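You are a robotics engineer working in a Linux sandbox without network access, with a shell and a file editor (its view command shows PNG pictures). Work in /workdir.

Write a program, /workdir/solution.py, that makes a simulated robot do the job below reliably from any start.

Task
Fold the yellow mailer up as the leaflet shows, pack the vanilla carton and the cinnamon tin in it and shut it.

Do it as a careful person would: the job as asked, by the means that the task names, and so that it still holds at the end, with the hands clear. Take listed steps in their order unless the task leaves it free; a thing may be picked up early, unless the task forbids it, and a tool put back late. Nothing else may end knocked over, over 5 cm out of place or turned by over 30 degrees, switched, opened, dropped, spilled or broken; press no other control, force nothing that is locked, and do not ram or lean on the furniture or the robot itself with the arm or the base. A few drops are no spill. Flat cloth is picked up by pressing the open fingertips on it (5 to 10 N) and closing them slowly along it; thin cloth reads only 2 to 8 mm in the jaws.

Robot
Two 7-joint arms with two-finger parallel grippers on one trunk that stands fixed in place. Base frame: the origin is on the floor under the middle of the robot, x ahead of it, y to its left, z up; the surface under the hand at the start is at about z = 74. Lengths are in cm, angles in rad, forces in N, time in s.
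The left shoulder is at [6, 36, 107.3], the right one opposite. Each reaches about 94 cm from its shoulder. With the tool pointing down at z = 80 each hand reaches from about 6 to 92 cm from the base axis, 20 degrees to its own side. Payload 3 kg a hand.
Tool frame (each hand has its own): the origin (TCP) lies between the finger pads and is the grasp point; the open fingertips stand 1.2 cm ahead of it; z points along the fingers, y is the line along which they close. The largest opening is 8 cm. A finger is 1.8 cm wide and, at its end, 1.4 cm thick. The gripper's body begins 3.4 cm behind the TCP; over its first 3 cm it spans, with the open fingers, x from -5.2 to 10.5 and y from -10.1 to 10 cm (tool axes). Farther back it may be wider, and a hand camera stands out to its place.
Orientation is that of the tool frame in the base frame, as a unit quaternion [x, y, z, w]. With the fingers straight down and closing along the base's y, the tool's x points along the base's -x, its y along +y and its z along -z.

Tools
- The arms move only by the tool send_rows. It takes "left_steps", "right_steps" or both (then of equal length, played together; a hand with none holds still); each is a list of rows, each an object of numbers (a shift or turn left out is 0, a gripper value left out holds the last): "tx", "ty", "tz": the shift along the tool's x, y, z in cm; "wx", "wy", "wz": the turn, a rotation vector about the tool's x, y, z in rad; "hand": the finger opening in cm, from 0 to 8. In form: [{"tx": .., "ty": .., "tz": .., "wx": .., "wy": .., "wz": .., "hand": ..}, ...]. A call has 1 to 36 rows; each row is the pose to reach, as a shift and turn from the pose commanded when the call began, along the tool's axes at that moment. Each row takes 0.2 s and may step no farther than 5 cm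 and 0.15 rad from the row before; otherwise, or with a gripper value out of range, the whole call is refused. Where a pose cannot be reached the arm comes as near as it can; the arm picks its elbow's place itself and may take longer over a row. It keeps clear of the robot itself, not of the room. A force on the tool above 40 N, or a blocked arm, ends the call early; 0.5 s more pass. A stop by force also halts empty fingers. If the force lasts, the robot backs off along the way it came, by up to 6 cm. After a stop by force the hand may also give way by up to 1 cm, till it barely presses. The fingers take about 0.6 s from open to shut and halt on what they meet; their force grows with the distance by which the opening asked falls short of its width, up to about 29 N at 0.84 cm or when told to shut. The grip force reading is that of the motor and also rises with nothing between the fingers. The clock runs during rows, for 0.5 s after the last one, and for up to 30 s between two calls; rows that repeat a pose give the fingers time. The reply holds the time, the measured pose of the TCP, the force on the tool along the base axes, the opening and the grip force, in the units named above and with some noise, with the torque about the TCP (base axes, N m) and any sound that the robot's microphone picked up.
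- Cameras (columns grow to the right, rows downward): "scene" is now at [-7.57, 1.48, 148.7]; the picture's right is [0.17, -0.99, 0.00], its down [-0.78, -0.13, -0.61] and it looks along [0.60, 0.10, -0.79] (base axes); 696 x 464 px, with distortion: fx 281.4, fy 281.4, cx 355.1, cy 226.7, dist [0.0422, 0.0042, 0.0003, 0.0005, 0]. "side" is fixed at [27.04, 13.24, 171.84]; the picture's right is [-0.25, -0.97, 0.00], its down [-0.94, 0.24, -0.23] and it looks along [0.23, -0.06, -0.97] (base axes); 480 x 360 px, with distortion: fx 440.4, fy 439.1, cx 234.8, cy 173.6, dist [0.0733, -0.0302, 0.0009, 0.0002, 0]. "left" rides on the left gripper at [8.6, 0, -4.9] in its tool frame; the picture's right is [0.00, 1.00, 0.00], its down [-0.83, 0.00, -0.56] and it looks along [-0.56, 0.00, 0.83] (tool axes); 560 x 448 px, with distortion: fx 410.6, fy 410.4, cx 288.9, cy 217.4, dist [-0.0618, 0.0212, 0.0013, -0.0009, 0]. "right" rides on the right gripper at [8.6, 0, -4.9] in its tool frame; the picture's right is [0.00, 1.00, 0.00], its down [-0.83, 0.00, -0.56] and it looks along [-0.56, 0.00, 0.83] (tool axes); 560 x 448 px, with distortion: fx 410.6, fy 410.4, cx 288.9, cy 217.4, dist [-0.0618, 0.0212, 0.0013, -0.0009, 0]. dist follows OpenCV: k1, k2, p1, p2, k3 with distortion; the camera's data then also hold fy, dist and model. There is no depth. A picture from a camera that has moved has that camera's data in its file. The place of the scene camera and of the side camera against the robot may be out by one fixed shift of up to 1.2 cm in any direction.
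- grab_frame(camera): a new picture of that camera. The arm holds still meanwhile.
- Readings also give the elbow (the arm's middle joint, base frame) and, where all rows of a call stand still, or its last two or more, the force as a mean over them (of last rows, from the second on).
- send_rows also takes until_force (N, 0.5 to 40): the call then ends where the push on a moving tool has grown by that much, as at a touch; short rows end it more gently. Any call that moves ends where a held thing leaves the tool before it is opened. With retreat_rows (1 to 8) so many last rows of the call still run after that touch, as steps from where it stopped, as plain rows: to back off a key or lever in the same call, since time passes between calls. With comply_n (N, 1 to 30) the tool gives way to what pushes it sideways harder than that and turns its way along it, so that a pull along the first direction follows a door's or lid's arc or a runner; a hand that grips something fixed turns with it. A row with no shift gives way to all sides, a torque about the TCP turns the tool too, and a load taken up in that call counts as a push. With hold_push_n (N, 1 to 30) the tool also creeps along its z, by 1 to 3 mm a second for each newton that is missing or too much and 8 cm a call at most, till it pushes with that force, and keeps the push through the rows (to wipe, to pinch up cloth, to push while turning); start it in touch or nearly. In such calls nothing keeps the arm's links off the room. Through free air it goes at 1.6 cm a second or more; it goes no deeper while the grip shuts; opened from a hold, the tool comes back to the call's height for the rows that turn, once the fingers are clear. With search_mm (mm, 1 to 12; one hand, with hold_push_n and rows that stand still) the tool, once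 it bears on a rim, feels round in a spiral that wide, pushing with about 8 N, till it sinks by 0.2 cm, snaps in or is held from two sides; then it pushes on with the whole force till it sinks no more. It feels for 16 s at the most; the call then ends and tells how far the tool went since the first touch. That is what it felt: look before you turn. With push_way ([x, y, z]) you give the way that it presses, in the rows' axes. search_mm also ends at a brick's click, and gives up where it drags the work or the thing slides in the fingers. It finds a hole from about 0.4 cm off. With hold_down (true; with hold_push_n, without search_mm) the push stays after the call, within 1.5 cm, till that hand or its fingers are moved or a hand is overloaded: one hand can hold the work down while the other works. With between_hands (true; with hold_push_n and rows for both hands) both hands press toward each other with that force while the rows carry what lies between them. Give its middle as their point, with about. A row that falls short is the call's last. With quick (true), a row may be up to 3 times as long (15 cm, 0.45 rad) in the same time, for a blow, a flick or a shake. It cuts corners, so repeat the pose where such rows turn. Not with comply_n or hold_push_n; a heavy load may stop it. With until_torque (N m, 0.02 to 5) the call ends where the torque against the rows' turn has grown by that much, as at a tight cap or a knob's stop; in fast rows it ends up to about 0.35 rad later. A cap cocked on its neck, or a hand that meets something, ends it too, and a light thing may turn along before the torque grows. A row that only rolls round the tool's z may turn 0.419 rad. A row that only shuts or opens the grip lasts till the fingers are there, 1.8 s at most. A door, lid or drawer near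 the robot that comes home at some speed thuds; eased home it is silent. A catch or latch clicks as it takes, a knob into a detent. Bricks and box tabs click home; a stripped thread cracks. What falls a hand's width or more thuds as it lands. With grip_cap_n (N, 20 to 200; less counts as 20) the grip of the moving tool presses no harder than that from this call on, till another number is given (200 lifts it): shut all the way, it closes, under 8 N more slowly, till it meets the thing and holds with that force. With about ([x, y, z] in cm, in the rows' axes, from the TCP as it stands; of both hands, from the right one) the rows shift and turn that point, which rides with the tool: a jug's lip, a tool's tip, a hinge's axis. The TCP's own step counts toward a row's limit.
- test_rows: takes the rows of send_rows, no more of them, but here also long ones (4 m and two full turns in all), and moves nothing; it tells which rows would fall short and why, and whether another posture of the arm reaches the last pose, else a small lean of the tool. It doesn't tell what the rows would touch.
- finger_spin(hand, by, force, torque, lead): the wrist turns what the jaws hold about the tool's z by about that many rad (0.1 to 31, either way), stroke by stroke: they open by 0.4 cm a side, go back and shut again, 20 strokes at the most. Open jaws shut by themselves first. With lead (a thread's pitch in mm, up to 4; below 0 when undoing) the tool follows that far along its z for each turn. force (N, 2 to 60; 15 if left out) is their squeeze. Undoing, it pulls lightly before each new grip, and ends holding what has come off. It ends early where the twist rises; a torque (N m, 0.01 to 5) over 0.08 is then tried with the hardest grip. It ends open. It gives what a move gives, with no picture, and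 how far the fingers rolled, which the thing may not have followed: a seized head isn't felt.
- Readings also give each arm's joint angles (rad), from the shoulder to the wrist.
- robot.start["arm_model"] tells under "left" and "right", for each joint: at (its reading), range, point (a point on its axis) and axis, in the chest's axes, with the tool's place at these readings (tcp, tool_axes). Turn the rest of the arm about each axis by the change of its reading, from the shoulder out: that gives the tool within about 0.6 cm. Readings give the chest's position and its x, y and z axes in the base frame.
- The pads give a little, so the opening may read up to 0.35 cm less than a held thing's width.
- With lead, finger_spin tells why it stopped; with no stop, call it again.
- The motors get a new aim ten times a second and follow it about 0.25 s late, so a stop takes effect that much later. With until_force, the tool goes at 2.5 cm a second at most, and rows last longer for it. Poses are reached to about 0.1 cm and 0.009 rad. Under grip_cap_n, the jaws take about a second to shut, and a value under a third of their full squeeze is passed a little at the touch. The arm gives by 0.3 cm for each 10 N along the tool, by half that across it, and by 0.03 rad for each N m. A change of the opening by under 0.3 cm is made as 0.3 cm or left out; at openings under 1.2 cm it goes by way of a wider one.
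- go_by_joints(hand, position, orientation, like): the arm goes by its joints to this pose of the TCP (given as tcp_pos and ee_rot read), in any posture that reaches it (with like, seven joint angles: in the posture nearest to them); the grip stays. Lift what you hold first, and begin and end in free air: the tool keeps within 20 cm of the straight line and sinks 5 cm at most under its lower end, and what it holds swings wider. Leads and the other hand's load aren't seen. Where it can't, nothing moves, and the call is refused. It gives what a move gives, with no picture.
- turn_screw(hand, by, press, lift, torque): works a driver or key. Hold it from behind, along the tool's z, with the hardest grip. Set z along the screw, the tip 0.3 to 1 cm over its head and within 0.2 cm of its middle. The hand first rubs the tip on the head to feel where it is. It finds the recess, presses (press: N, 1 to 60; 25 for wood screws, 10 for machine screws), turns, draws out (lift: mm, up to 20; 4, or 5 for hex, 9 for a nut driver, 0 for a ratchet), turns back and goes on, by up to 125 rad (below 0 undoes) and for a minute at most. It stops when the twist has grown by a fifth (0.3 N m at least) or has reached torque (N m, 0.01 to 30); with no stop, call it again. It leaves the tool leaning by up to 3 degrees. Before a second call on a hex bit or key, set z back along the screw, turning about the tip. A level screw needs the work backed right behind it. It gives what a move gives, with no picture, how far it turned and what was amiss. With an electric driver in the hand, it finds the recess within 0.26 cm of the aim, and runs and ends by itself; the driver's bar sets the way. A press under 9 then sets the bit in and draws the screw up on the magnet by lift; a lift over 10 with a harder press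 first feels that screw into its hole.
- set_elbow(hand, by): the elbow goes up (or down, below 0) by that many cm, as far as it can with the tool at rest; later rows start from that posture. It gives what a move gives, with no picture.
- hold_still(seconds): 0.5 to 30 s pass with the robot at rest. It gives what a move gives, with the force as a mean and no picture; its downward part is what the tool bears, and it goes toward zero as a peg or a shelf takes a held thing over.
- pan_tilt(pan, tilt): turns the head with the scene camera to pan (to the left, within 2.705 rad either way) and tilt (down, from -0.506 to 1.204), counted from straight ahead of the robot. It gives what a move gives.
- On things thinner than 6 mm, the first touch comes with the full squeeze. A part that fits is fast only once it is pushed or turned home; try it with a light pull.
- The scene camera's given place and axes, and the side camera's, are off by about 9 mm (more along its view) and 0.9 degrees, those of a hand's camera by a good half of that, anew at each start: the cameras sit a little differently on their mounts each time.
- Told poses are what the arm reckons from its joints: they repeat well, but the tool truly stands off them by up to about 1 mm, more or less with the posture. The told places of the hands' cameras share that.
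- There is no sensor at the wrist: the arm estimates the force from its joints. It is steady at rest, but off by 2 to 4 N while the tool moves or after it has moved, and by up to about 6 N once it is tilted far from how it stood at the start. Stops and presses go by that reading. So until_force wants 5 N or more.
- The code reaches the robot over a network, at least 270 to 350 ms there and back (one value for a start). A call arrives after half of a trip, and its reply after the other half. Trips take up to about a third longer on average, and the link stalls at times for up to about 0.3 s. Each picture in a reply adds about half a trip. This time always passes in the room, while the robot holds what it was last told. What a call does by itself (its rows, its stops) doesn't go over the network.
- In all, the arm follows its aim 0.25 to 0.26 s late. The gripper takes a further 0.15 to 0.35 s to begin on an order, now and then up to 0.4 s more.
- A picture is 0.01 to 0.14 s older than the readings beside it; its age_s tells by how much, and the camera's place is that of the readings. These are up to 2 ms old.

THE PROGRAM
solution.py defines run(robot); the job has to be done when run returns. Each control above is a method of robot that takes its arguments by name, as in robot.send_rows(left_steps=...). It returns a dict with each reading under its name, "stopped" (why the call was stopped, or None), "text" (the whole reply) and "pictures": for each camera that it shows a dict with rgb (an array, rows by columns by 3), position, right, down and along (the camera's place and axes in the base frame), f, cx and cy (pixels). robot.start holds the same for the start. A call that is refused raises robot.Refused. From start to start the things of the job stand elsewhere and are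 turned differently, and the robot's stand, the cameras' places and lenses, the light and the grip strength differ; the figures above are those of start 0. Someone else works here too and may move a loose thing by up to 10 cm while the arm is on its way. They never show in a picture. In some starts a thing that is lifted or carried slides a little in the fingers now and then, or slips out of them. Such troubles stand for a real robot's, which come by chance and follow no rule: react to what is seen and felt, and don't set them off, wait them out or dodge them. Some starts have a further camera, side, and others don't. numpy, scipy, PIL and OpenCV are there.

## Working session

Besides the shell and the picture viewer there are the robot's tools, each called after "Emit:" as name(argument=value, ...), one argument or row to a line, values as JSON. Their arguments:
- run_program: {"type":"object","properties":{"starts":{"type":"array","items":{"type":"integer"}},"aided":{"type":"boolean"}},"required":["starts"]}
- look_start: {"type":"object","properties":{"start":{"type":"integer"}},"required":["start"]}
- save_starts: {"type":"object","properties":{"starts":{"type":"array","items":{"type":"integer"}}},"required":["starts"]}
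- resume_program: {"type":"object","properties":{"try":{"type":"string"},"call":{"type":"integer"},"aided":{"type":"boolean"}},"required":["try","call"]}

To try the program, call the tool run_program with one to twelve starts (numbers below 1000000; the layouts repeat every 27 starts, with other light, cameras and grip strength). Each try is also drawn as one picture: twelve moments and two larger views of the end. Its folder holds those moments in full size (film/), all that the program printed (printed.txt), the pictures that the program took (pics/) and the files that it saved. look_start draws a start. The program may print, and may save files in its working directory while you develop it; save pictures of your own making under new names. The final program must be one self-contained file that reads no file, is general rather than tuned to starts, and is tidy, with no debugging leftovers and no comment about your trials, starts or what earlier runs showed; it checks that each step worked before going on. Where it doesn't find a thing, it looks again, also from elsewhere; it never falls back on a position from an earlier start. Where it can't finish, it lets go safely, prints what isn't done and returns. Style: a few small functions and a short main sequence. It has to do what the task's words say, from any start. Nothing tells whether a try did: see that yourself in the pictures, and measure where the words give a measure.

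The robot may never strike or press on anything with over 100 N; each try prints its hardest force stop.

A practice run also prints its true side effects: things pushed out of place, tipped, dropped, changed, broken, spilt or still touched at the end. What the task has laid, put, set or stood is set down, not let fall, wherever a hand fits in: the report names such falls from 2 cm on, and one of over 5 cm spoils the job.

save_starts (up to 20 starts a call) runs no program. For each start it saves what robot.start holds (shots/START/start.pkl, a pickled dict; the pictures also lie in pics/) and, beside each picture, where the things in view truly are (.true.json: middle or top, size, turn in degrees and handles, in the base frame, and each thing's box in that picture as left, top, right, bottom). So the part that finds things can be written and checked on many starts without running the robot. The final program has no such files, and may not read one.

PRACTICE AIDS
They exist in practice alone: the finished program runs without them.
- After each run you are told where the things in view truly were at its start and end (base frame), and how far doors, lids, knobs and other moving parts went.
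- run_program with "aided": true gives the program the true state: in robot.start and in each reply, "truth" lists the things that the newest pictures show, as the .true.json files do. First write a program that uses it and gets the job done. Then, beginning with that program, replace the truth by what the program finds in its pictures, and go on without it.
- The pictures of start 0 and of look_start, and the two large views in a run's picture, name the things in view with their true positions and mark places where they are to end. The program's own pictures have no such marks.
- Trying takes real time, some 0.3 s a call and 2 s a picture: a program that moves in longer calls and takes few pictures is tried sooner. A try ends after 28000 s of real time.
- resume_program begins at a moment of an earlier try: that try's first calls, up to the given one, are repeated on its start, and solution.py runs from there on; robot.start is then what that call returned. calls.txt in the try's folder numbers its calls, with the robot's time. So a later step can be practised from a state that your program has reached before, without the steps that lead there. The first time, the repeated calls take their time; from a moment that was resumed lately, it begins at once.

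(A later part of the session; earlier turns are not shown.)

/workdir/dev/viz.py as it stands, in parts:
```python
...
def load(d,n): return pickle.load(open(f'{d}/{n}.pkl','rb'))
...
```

```bash
cd /workdir; cat dev/lib1.py; ls runs dev
```

```text
import numpy as np, cv2, pickle
from scipy.spatial.transform import Rotation as Rot
DOWN=np.diag([-1.,1.,-1.])
rad=np.radians
def Rz(a): return Rot.from_rotvec([0,0,a]).as_matrix()
def Rv(v): return Rot.from_rotvec(v).as_matrix()
def unit(v):
    v=np.array(v,float); return v/np.linalg.norm(v)
def ori(z,x):
    z=unit(z); x=unit(np.array(x,float)-z*(z@np.array(x,float))); return np.stack([x,np.cross(z,x),z],1)
class Arms:
    def __init__(s,robot):
        s.r=robot; s.last=robot.start; s.cmd={}; s.T={}
        for h in ('left','right'): s.sync(h)
        s.note(robot.start)
    def note(s,r):
        for t in r.get('truth',[]) if isinstance(r.get('truth'),list) else r.get('truth',{}).get('things',[]): s.T[t['name']]=dict(t,t=s.last['t'])
    def meas(s,h): return (np.array(s.last[h+'_tcp_pos'],float),Rot.from_quat(s.last[h+'_ee_rot']).as_matrix())
    def sync(s,h): s.cmd[h]=s.meas(h)
    def dense(s,h,way,step,turn=0.13):
        p0,R0=s.cmd[h]; out=[]
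        for w in way:
            p,R=np.array(w[0],float),w[1]; g=w[2] if len(w)>2 else None
            v=Rot.from_matrix(R0.T@R).as_rotvec()
            n=int(max(1,np.ceil(np.linalg.norm(p-p0)/step-1e-6),np.ceil(np.linalg.norm(v)/turn-1e-6)))
            out+=[(p0+(p-p0)*i/n,R0@Rv(v*i/n),g) for i in range(1,n+1)]
            p0,R0=p,R
        return out
    def go(s,step=4.0,**kw):
        ways={h:s.dense(h,kw.pop(h),step) for h in ('left','right') if h in kw}
        n=max(map(len,ways.values()))
        for h in ways: ways[h]+=[ways[h][-1]]*(n-len(ways[h]))
        for i in range(0,n,36):
            a={}
            for h,w in ways.items():
                p0,R0=s.cmd[h]; a[h+'_steps']=[]
                for p,R,g in w[i:i+36]:
                    r=dict(zip(('tx','ty','tz','wx','wy','wz'),map(float,[*(R0.T@(p-p0)),*Rot.from_matrix(R0.T@R).as_rotvec()])))
                    if g is not None: r['hand']=float(g)
                    a[h+'_steps'].append(r)
                s.cmd[h]=(p,R)
            s.last=s.r.send_rows(**a,**kw); s.note(s.last)
            extra=[l for l in s.last['text'].split('\n') if not l.startswith(('left_','right_','t:','chest','head','left joints','right joints','stops so far'))]
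            if extra: print('  !',s.last['t'],[e[:260] for e in extra])
            if s.last['stopped'] or 'hold_push_n' in kw or 'out of reach' in s.last['text']:
                for h in ways: s.sync(h)
                if s.last['stopped']: break
        for h in ways:
            e=np.linalg.norm(s.meas(h)[0]-s.cmd[h][0])
            if e>0.5: print('  off',h,round(e,2))
        return s.last
    def joints(s,h,p,R,**kw):
        s.last=s.r.go_by_joints(hand=h,position=[float(x) for x in p],orientation=[float(x) for x in Rot.from_matrix(R).as_quat()],**kw); s.sync(h)
    def grab(s,cam,name=None):
        r=s.r.grab_frame(camera=cam); s.note(r); pic=r['pictures'][cam]
        if cam in s.cmd: pic['tool']=s.meas(cam)
        pic['truth']=dict(s.T)
        if name: pickle.dump(pic,open(name+'.pkl','wb'))
        return pic
    def ang(s,tag=''):
        t=max(v['t'] for v in s.T.values()); m=s.T['yellow mailer']
        print(tag,t,'box',m['centre'],m['yaw'],m['tilt'],m['t']==t,{''.join(w[0] for w in n.split()[2:]):v['now'] for n,v in sorted(s.T.items()) if 'now' in v and 'mailer' in n and v['t']==t and abs(v['now'])>0.5})
    def F(s,h): return s.last[h+'_contact_force']
class Fr:
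    def __init__(s,x,y,yaw,z=74.0): s.o=np.array([x,y,z]); s.R=Rz(yaw)
    def p(s,p): return s.o+s.R@np.array(p,float)
    def inv(s,p): return s.R.T@(np.array(p,float)-s.o)
    def tip(s,p,z=(0,0,-1),x=(0,-1,0),g=None,at=(0,0,1.2)):
        R=s.R@ori(z,x); return (s.p(p)-R@np.array(at,float),R,g)
def truefr(A):
    m=A.T['yellow mailer']; return Fr(m['centre'][0],m['centre'][1],rad(m['yaw']))
dev:
kin.py
lib0.py
lib1.py
viz.py

runs:
003_start0
004_start0
005_start22
006_start22
007_start22
008_start22
009_start22
010_start22
011_start22
012_start22
013_start22
014_start22
015_start22
```

```bash
cd /workdir; cat dev/viz.py dev/kin.py; cat solution.py | tail -80
```

```text
import pickle,cv2,numpy as np,glob,json
def project(pic,P):
    P=np.asarray(P,float)-pic['position']
    x=P@pic['right']/(P@pic['along']); y=P@pic['down']/(P@pic['along'])
    k1,k2,p1,p2,k3=pic['dist']; r2=x*x+y*y; f=1+k1*r2+k2*r2**2+k3*r2**3
    xd=x*f+2*p1*x*y+p2*(r2+2*x*x); yd=y*f+p1*(r2+2*y*y)+2*p2*x*y
    return np.stack([pic['f']*xd+pic['cx'],pic['fy']*yd+pic['cy']],-1)
def rect(pic,c,yaw,z,ext,res):
    u=np.arange(ext[0],ext[1],res); v=np.arange(ext[3],ext[2],-res); U,V=np.meshgrid(u,v)
    a=np.radians(yaw); P=np.stack([c[0]+U*np.cos(a)-V*np.sin(a),c[1]+U*np.sin(a)+V*np.cos(a),U*0+z],-1)
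    m=project(pic,P).astype(np.float32)
    return cv2.remap(np.ascontiguousarray(pic['rgb'][:,:,::-1]),m[...,0],m[...,1],cv2.INTER_CUBIC)
def grid(im,ext,res):
    for u in range(int(np.ceil(ext[0])),int(ext[1])+1):
        x=int(round((u-ext[0])/res))
        for v in range(int(np.ceil(ext[2])),int(ext[3])+1):
            y=int(round((ext[3]-v)/res)); cv2.circle(im,(x,y),2 if u%5==0 and v%5==0 else 1,(255,0,0),-1)
        if u%2==0: cv2.putText(im,str(u),(x-6,12),0,0.4,(255,255,255),1)
    for v in range(int(np.ceil(ext[2])),int(ext[3])+1,2):
        y=int(round((ext[3]-v)/res)); cv2.putText(im,str(v),(0,y+4),0,0.4,(255,255,255),1)
    return im
def load(d,n): return pickle.load(open(f'{d}/{n}.pkl','rb'))
def rect3(pic,o,eu,ev,ext,res):
    u=np.arange(ext[0],ext[1],res); v=np.arange(ext[3],ext[2],-res); U,V=np.meshgrid(u,v)
    P=np.array(o)+U[...,None]*np.array(eu)+V[...,None]*np.array(ev)
    m=project(pic,P).astype(np.float32)
    return cv2.remap(np.ascontiguousarray(pic['rgb'][:,:,::-1]),m[...,0],m[...,1],cv2.INTER_CUBIC)
def gam(im,g=0.6): return (255*(im/255.)**g).astype(np.uint8)
import numpy as np, pickle
from scipy.spatial.transform import Rotation as Rot
MODEL=pickle.load(open('/workdir/shots/0/start.pkl','rb'))['arm_model']; CH=np.array([0,0,107.3])
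def rod(a,t):
    K=np.array([[0,-a[2],a[1]],[a[2],0,-a[0]],[-a[1],a[0],0]]); return np.eye(3)+np.sin(t)*K+(1-np.cos(t))*K@K
def fk(h,q):
    m=MODEL[h]; R=np.eye(3); t=CH.copy(); pts=[]; ax=[]
    for i in range(7):
        a=np.array(m['axis'][i]); a=a/np.linalg.norm(a); p=np.array(m['point'][i])
        pts.append(R@p+t); ax.append(R@a)
        Q=rod(a,q[i]-m['at'][i]); t=t+R@(p-Q@p); R=R@Q
    return R@np.array(m['tcp'])+t, R@np.array(m['tool_axes']).T, np.array(pts), np.array(ax)
HOME=np.array([0.1,0.1,0.1,2.1,0,0.9,0.3])
def ik(h,p,R,q=None,pull=0.0,it=200):
    q=np.array(HOME if q is None else q,float); lo,hi=np.array(MODEL[h]['range']).T
    for k in range(it):
        t,Q,pts,ax=fk(h,q); e=np.r_[(p-t)/30,Rot.from_matrix(R@Q.T).as_rotvec()]
        J=np.vstack([np.cross(ax,t-pts).T/30,ax.T]); Ji=J.T@np.linalg.inv(J@J.T+1e-3*np.eye(6))
        dq=Ji@e
        if pull and k<it-30:
            mid=(lo+hi)/2; g=-((q-mid)/(hi-lo)*2)**3; dq+=(np.eye(7)-Ji@J)@g*pull
        elif np.linalg.norm(e)<1e-4: break
        q=np.clip(q+dq*min(1,0.3/np.abs(dq).max()),lo,hi)
    return q,np.linalg.norm(e),np.min(np.minimum(q-lo,hi-q))
def ori(z,x):
    z=unit(z); x=unit(np.array(x,float)-z*(z@np.array(x,float))); return np.stack([x,np.cross(z,x),z],1)
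class Arms:
    def __init__(s,robot):
        s.r=robot; s.last=robot.start; s.cmd={}; s.T={}
        for h in ('left','right'): s.sync(h)
        s.note(robot.start)
    def note(s,r):
        for t in r.get('truth',[]) if isinstance(r.get('truth'),list) else r.get('truth',{}).get('things',[]): s.T[t['name']]=dict(t,t=s.last['t'])
    def meas(s,h): return (np.array(s.last[h+'_tcp_pos'],float),Rot.from_quat(s.last[h+'_ee_rot']).as_matrix())
    def sync(s,h): s.cmd[h]=s.meas(h)
    def dense(s,h,way,step,turn=0.13):
        p0,R0=s.cmd[h]; out=[]
        for w in way:
            p,R=np.array(w[0],float),w[1]; g=w[2] if len(w)>2 else None
            v=Rot.from_matrix(R0.T@R).as_rotvec()
            n=int(max(1,np.ceil(np.linalg.norm(p-p0)/step-1e-6),np.ceil(np.linalg.norm(v)/turn-1e-6)))
            out+=[(p0+(p-p0)*i/n,R0@Rv(v*i/n),g) for i in range(1,n+1)]
            p0,R0=p,R
        return out
    def go(s,step=4.0,**kw):
        ways={h:s.dense(h,kw.pop(h),step) for h in ('left','right') if h in kw}
        n=max(map(len,ways.values()))
        for h in ways: ways[h]+=[ways[h][-1]]*(n-len(ways[h]))
        for i in range(0,n,36):
            a={}
            for h,w in ways.items():
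                p0,R0=s.cmd[h]; a[h+'_steps']=[]
                for p,R,g in w[i:i+36]:
                    r=dict(zip(('tx','ty','tz','wx','wy','wz'),map(float,[*(R0.T@(p-p0)),*Rot.from_matrix(R0.T@R).as_rotvec()])))
                    if g is not None: r['hand']=float(g)
                    a[h+'_steps'].append(r)
                s.cmd[h]=(p,R)
            s.last=s.r.send_rows(**a,**kw); s.note(s.last)
            extra=[l for l in s.last['text'].split('\n') if not l.startswith(('left_','right_','t:','chest','head','left joints','right joints','stops so far'))]
            if extra: print('  !',s.last['t'],[e[:260] for e in extra])
            if s.last['stopped'] or 'hold_push_n' in kw or 'out of reach' in s.last['text']:
                for h in ways: s.sync(h)
                if s.last['stopped']: break
        for h in ways:
            e=np.linalg.norm(s.meas(h)[0]-s.cmd[h][0])
            if e>0.5: print('  off',h,round(e,2))
        return s.last
    def joints(s,h,p,R,**kw):
        s.last=s.r.go_by_joints(hand=h,position=[float(x) for x in p],orientation=[float(x) for x in Rot.from_matrix(R).as_quat()],**kw); s.sync(h)
    def grab(s,cam,name=None):
        r=s.r.grab_frame(camera=cam); s.note(r); pic=r['pictures'][cam]
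        if cam in s.cmd: pic['tool']=s.meas(cam)
        pic['truth']=dict(s.T)
        if name: pickle.dump(pic,open(name+'.pkl','wb'))
        return pic
    def ang(s,tag=''):
        t=max(v['t'] for v in s.T.values()); m=s.T['yellow mailer']
        print(tag,t,'box',m['centre'],m['yaw'],m['tilt'],m['t']==t,{''.join(w[0] for w in n.split()[2:]):v['now'] for n,v in sorted(s.T.items()) if 'now' in v and 'mailer' in n and v['t']==t and abs(v['now'])>0.5})
    def F(s,h): return s.last[h+'_contact_force']
class Fr:
    def __init__(s,x,y,yaw,z=74.0): s.o=np.array([x,y,z]); s.R=Rz(yaw)
    def p(s,p): return s.o+s.R@np.array(p,float)
    def inv(s,p): return s.R.T@(np.array(p,float)-s.o)
    def tip(s,p,z=(0,0,-1),x=(0,-1,0),g=None,at=(0,0,1.2)):
        R=s.R@ori(z,x); return (s.p(p)-R@np.array(at,float),R,g)
def truefr(A):
    m=A.T['yellow mailer']; return Fr(m['centre'][0],m['centre'][1],rad(m['yaw']))
def run(robot):
    A=Arms(robot); M=Fr(44.9,-6.1,rad(-90))
    def fw(tag): A.grab('side'); A.ang(tag); print('    ',M.inv(A.meas('right')[0]).round(2),A.F('right'),A.last['right_ft_torque'],A.last['right_gripper_width'])
    def P(a,r,g=None,n=0):
        a=rad(a); d=np.array([0,-np.cos(a),np.sin(a)]); nn=np.array([0,np.sin(a),np.cos(a)])
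        return M.tip(np.array([3,-5.4,0.15])+d*r+nn*n,-d,(1,0,0),g)
    cur=55; r=3.3
    for a in (90,105,115,125,125):
        A.go(right=[P(b,r) for b in list(range(cur,a,5))+[a]]); fw(a)
        if a==125 and cur>95: A.last=robot.hold_still(seconds=20)
        A.go(right=[P(a-b,r,0.3+b/5) for b in range(0,31,5)]); fw('  rel')
        if a==105: A.last=robot.hold_still(seconds=20); fw('  20s')
        cur=int(max(55,A.T['yellow mailer front wall']['now'])); M=truefr(A); r=4.4
        A.go(right=[P(cur,r,7)]+[P(cur,r,0)]*4)
    A.go(right=[P(b,r) for b in list(range(cur,70,-5))+[70]]); fw('back70')
    A.go(right=[P(70+b,r,0.3+b/5) for b in range(0,26,5)]); fw('  rel')
    A.go(right=[P(95,12,7)]); fw('end')
```

View /workdir/start0/pics/000_scene.png

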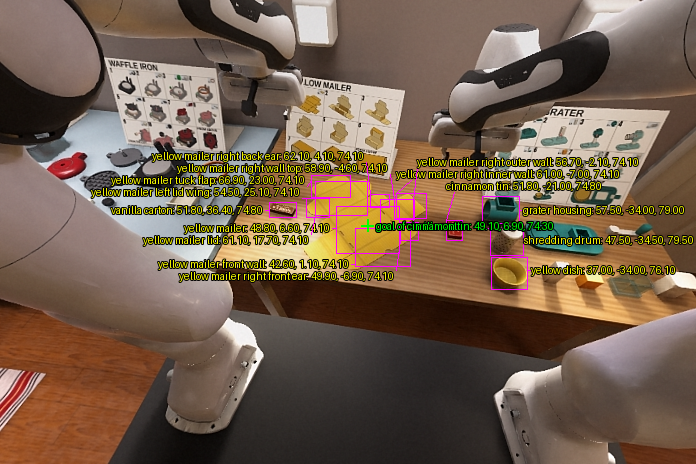

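```bash
cd /workdir; ls -lt v | head -50; cat runs/014_start22/calls.txt | head -40; cat runs/015_start22/printed.txt | head -60
```

```text
total 24120
-rw-r--r-- 1 agent agent 2890665 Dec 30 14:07 a.png
-rw-r--r-- 1 agent agent 2163235 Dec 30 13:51 hand.png
-rw-r--r-- 1 agent agent 1313386 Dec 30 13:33 rect.png
-rw-r--r-- 1 agent agent 2037059 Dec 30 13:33 blank.png
-rw-r--r-- 1 agent agent 2227805 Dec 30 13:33 leaf.png
-rw-r--r-- 1 agent agent 3612936 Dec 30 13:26 m_scene1.png
-rw-r--r-- 1 agent agent 2889378 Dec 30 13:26 m_scene0.png
-rw-r--r-- 1 agent agent 4174326 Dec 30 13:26 m_side1.png
-rw-r--r-- 1 agent agent 3370103 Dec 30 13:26 m_side0.png
1 3.4 s send_rows
2 4.9 s send_rows
3 6.2 s send_rows
4 9.0 s send_rows
5 10.1 s send_rows
6 11.5 s send_rows
7 13.4 s send_rows
8 13.8 s grab_frame
9 16.9 s send_rows
10 17.3 s grab_frame
11 20.8 s send_rows
12 21.1 s grab_frame
13 22.8 s send_rows
14 23.1 s grab_frame
15 24.4 s send_rows
16 24.7 s grab_frame
17 27.1 s send_rows
18 27.5 s grab_frame
19 30.4 s send_rows
20 32.0 s send_rows
21 32.4 s grab_frame
22 35.0 s send_rows
23 35.4 s grab_frame
24 38.9 s send_rows
25 41.7 s send_rows
26 42.1 s grab_frame
27 44.5 s send_rows
28 44.9 s grab_frame
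29 65.9 s hold_still
30 66.4 s grab_frame
31 70.5 s send_rows
32 73.6 s send_rows
33 74.0 s grab_frame
34 76.4 s send_rows
35 76.8 s grab_frame
36 81.2 s send_rows
37 85.0 s send_rows
38 85.4 s grab_frame
39 88.0 s send_rows
40 88.4 s grab_frame
90 27.6 box [45.0, -6.0, 74.3] -90.0 1 True {'bw': 1.4, 'fw': 88.1, 'rbe': 0.7, 'row': 0.7}
     [ 3.   -5.37  4.64] [-2.2, -1.3, 0.7] [-0.1, -0.43, -0.11] 0.28
  rel 30.4 box [46.7, -6.0, 74.2] -90.0 0 True {'fw': 45.2, 'rbe': 0.7}
     [ 2.97 -7.58  4.01] [0.6, 1.2, 1.5] [-0.17, 0.18, 0.04] 6.33
105 37.2 box [47.1, -6.1, 74.1] -90.0 0 True {'fw': 101.9, 'rbe': 0.7}
     [ 2.95 -3.76  5.92] [1.5, 1.4, 9.5] [-0.34, -0.29, -0.05] 0.28
  rel 40.5 box [51.0, -6.0, 74.2] -87.0 0 True {'fw': 53.2, 'rbe': 0.7}
     [ 3.05 -6.81  5.59] [0.5, 1.3, 0.3] [0.07, 0.07, -0.06] 6.27
  20s 62.0 box [51.0, -6.0, 74.2] -87.0 0 True {'fw': 53.2, 'rbe': 0.7}
     [ 3.04 -6.88  5.53] [0.1, 0.5, 1.0] [0.12, 0.04, -0.04] 6.27
115 69.7 box [51.1, -5.9, 74.1] -87.0 0 True {'fw': 114.3, 'rbe': 0.7}
     [ 3.01 -3.03  5.22] [-0.7, -0.4, 1.2] [-0.2, -0.12, 0.02] 0.25
  rel 72.5 box [53.9, -5.7, 74.2] -86.0 0 True {'fw': 60.0, 'rbe': 0.7}
     [ 3.07 -5.78  5.68] [0.6, -0.5, 0.4] [0.1, 0.11, -0.01] 6.24
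125 81.5 box [54.0, -5.7, 74.1] -86.0 0 True {'fw': 124.4, 'rbe': 0.7}
     [ 3.03 -2.2   4.7 ] [-0.8, -0.4, 1.5] [0.0, -0.19, 0.09] 0.25
  rel 84.3 box [55.0, -5.6, 74.2] -85.0 0 True {'fw': 66.9, 'rbe': 0.7}
     [ 2.99 -4.85  5.68] [1.9, -0.5, 0.3] [0.1, 0.08, -0.08] 6.33
125 91.9 box [55.1, -5.5, 74.2] -85.0 0 True {'fw': 124.7, 'rbe': 0.7}
     [ 3.01 -2.15  4.7 ] [-0.4, -0.1, 3.3] [-0.14, -0.27, 0.17] 0.25
  rel 94.7 box [55.1, -5.6, 74.2] -85.0 0 True {'fw': 70.0, 'rbe': 0.7}
     [ 3.03 -4.83  5.66] [1.2, 0.0, -0.2] [0.12, 0.11, 0.07] 6.27
back70 100.0 box [55.1, -5.6, 74.2] -85.0 0 True {'fw': 69.7, 'rbe': 0.7}
     [ 3.03 -7.31  5.33] [1.3, 2.1, 1.3] [-0.33, 0.27, 0.01] 0.25
  rel 102.7 box [55.1, -5.6, 74.2] -85.0 0 True {'fw': 70.3, 'rbe': 0.7}
     [ 3.   -4.86  5.59] [-0.5, 0.1, -0.3] [-0.02, 0.01, -0.06] 5.29
end 104.4 box [55.1, -5.6, 74.2] -85.0 0 True {'fw': 70.0, 'rbe': 0.7}
     [ 3.   -4.19 13.18] [0.6, -0.9, -1.1] [0.09, -0.02, -0.13] 7.0
```

View /workdir/v/leaf.png

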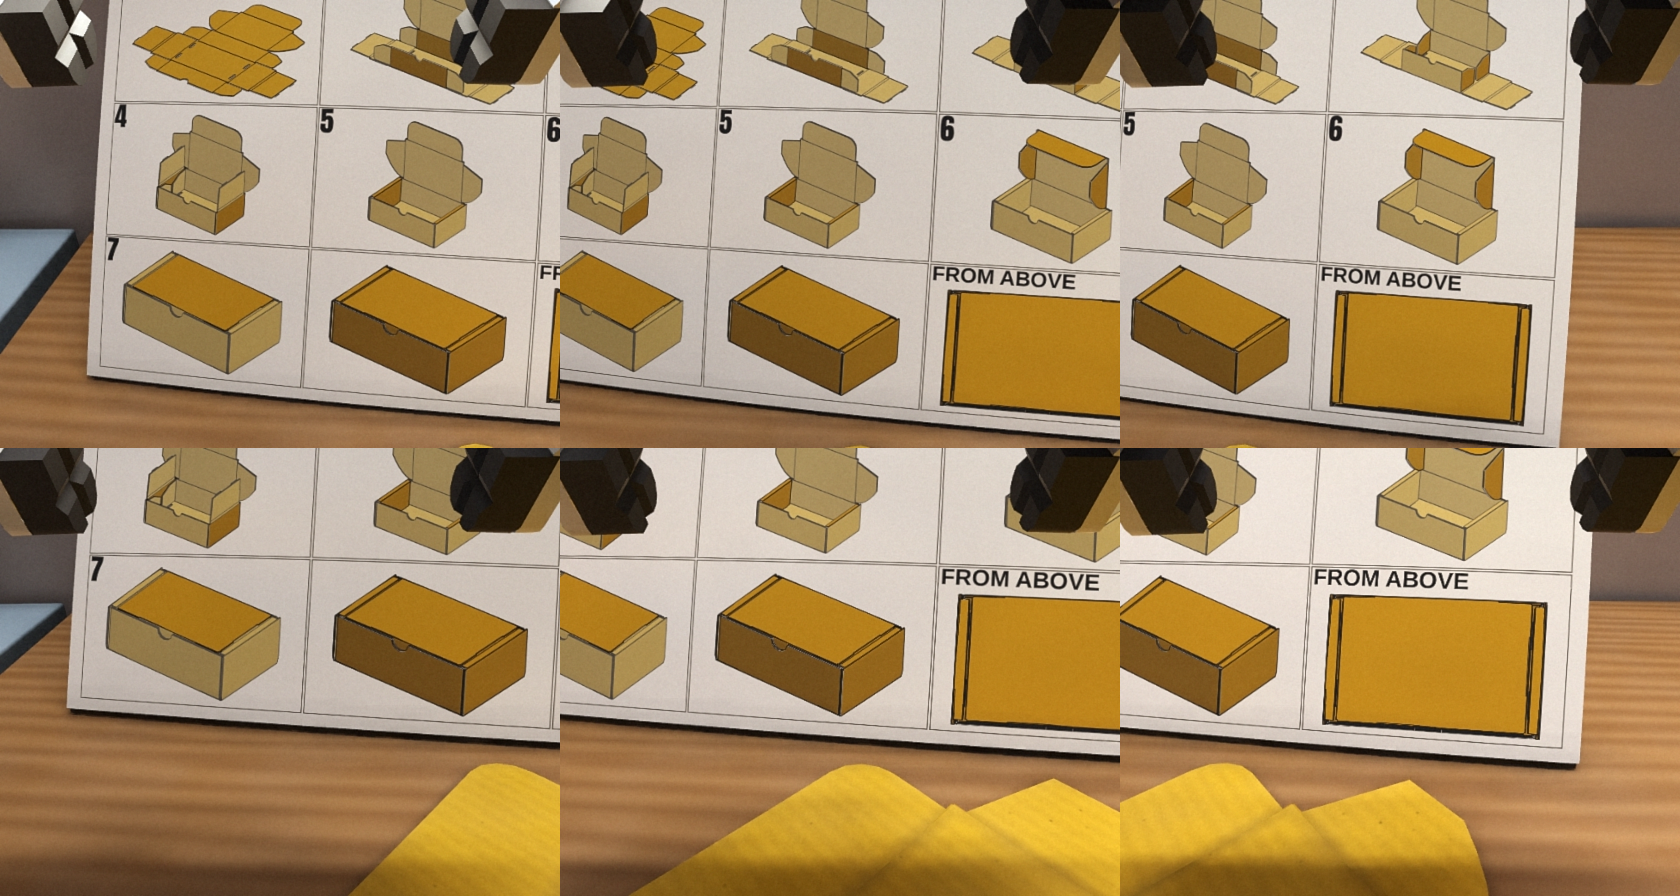

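View /workdir/v/rect.png

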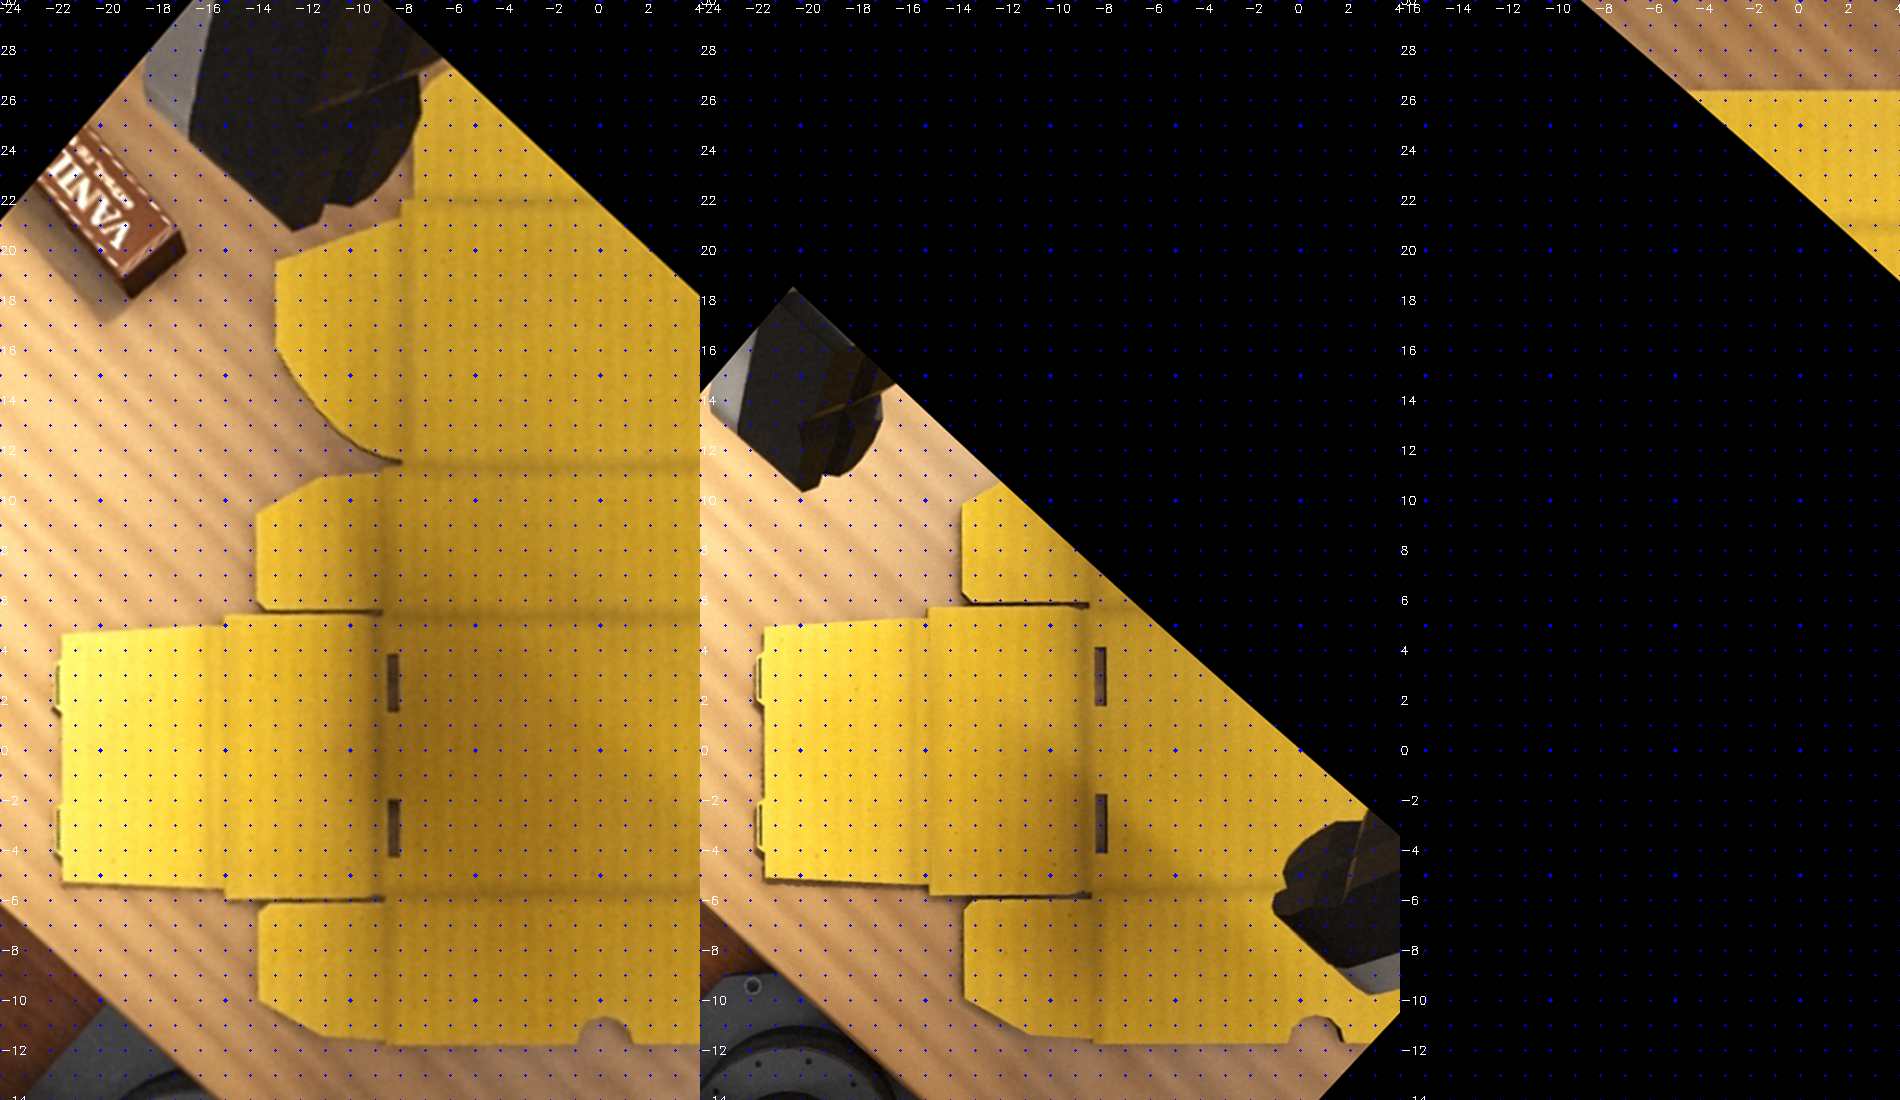

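View /workdir/v/hand.png

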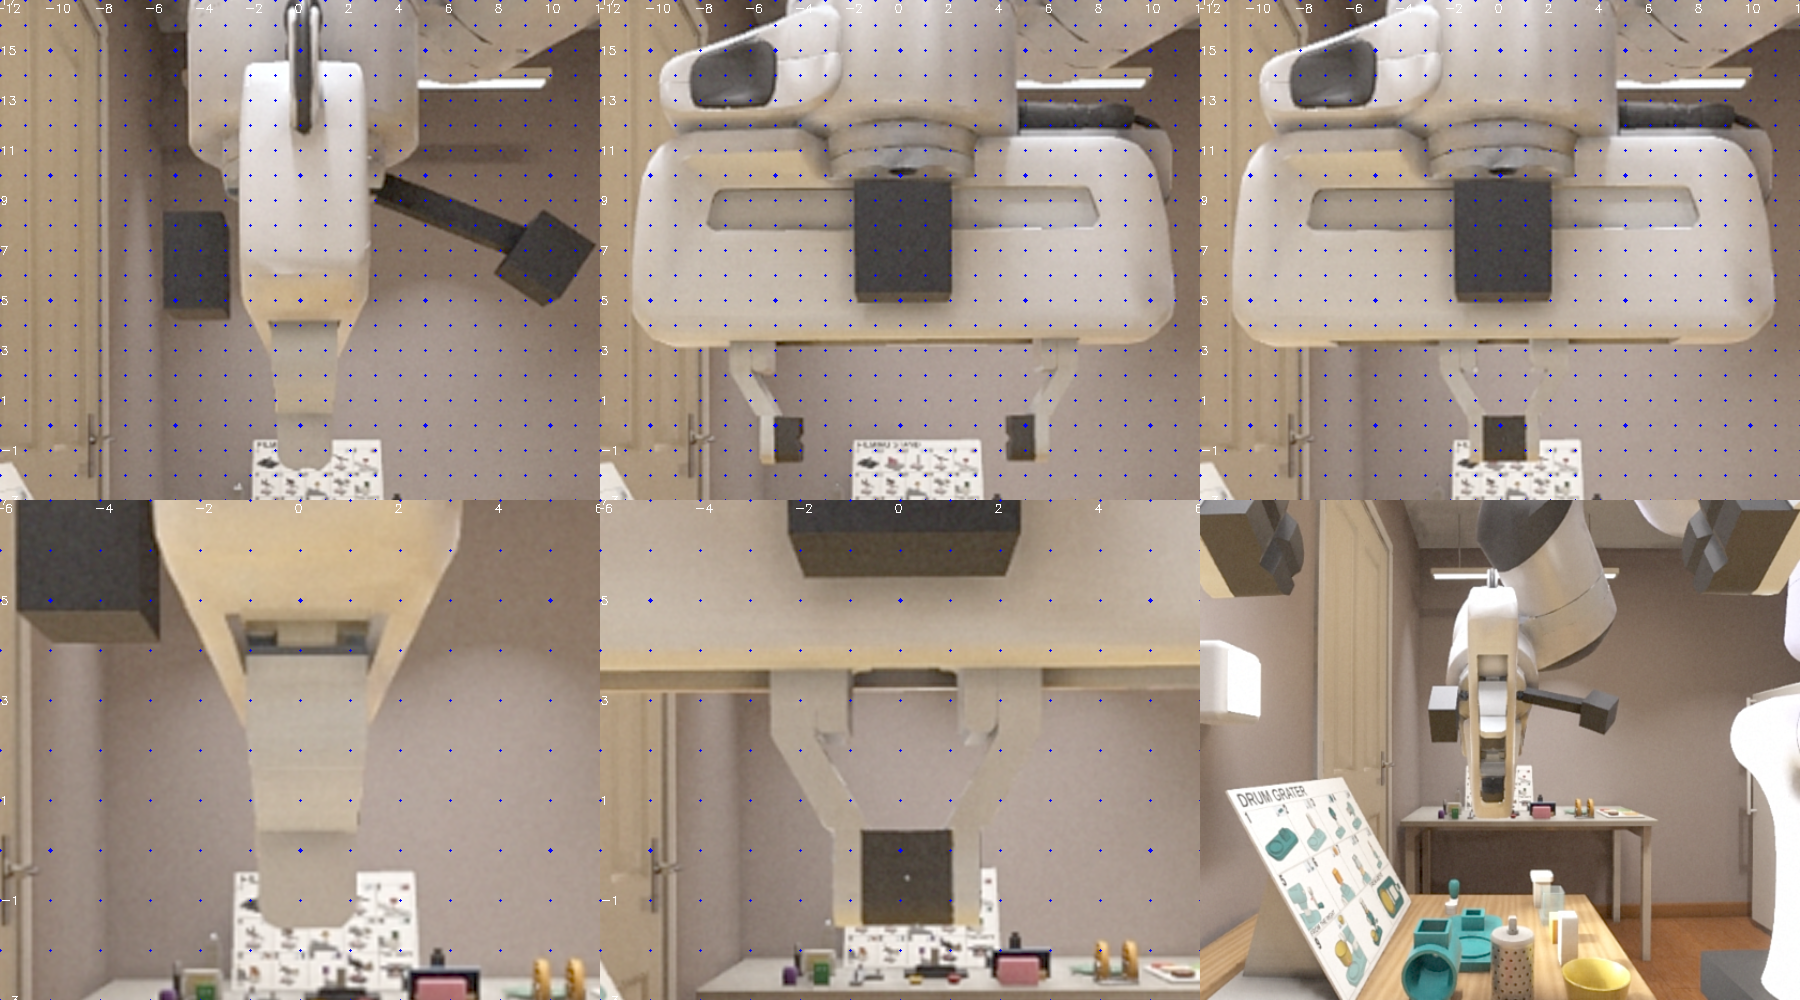

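```bash
cd /workdir; ls shots/22 shots/22/pics runs/014_start22 runs/014_start22/film; python3 -c "
import json,glob
f=sorted(glob.glob('shots/22/pics/*side*.true.json'))[0]
d=json.load(open(f))
d=d if isinstance(d,list) else d['things']
for t in d:
    if 'mailer' in t['name'] and ('lid' in t['name'] or t['name']=='yellow mailer' or 'top' in t['name'] or 'front wall' in t['name']): print(t)
"; python3 -c "import mujoco" ; nproc; free -g
```

```text
runs/014_start22:
calls.txt
film
film.png
pics
printed.txt
solution.py

runs/014_start22/film:
00_0s.png
01_6s.png
02_12s.png
03_23s.png
04_30s.png
05_35s.png
06_42s.png
07_66s.png
08_74s.png
09_88s.png
10_93s.png
11_97s.png

shots/22:
pics
start.pkl

shots/22/pics:
000_left.json
000_left.png
000_left.true.json
000_right.json
000_right.png
000_right.true.json
000_scene.json
000_scene.png
000_scene.true.json
000_side.json
000_side.png
000_side.true.json
{'name': 'yellow mailer', 'centre': [51.7, -6.1, 74.1], 'size': [17.6, 10.8, 0.3], 'yaw': -86.0, 'tilt': 0, 'foot_top_z': [74.0, 74.3], 'box': [192, 174, 280, 256]}
{'name': 'yellow mailer left wall top', 'centre': [50.7, 9.0, 74.1], 'moves': 'turns', 'axis': [1.0, 0.07, 0.0], 'pivot': [50.7, 8.6, 74.1], 'now': 0.0, 'shut_open': [90.0, 0.0], 'box': [173, 158, 203, 191]}
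{'name': 'yellow mailer right wall top', 'centre': [52.7, -21.1, 74.1], 'moves': 'turns', 'axis': [-1.0, -0.07, 0.0], 'pivot': [52.6, -20.8, 74.1], 'now': 0.0, 'shut_open': [90.0, 0.0]}
{'name': 'yellow mailer left lid wing', 'centre': [67.6, 4.9, 74.1], 'handles': [[68.5, 7.0, 74.1]], 'moves': 'turns', 'axis': [1.0, 0.07, 0.0], 'pivot': [67.5, 2.7, 74.1], 'now': 0.0, 'shut_open': [90.0, 0.0], 'box': [236, 123, 266, 157]}
{'name': 'yellow mailer right lid wing', 'centre': [68.9, -14.8, 74.1], 'handles': [[70.1, -16.8, 74.1]], 'moves': 'turns', 'axis': [-1.0, -0.07, 0.0], 'pivot': [68.5, -12.7, 74.1], 'now': 0.0, 'shut_open': [90.0, 0.0], 'box': [292, 168, 328, 201]}
2
               total        used        free      shared  buff/cache   available
Mem:               3           0           3           0           0           3
Swap:              0           0           0
```

```bash
cd /workdir; python3 -c "import mujoco; print(mujoco.__version__)" 2>&1; python3 -m pip list 2>/dev/null | head -60; which gcc g++ cc clang
```

```text
3.10.0which: no gcc in (/usr/local/sbin:/usr/local/bin:/usr/sbin:/usr/bin:/sbin:/bin)
which: no g++ in (/usr/local/sbin:/usr/local/bin:/usr/sbin:/usr/bin:/sbin:/bin)
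which: no cc in (/usr/local/sbin:/usr/local/bin:/usr/sbin:/usr/bin:/sbin:/bin)
which: no clang in (/usr/local/sbin:/usr/local/bin:/usr/sbin:/usr/bin:/sbin:/bin)
```

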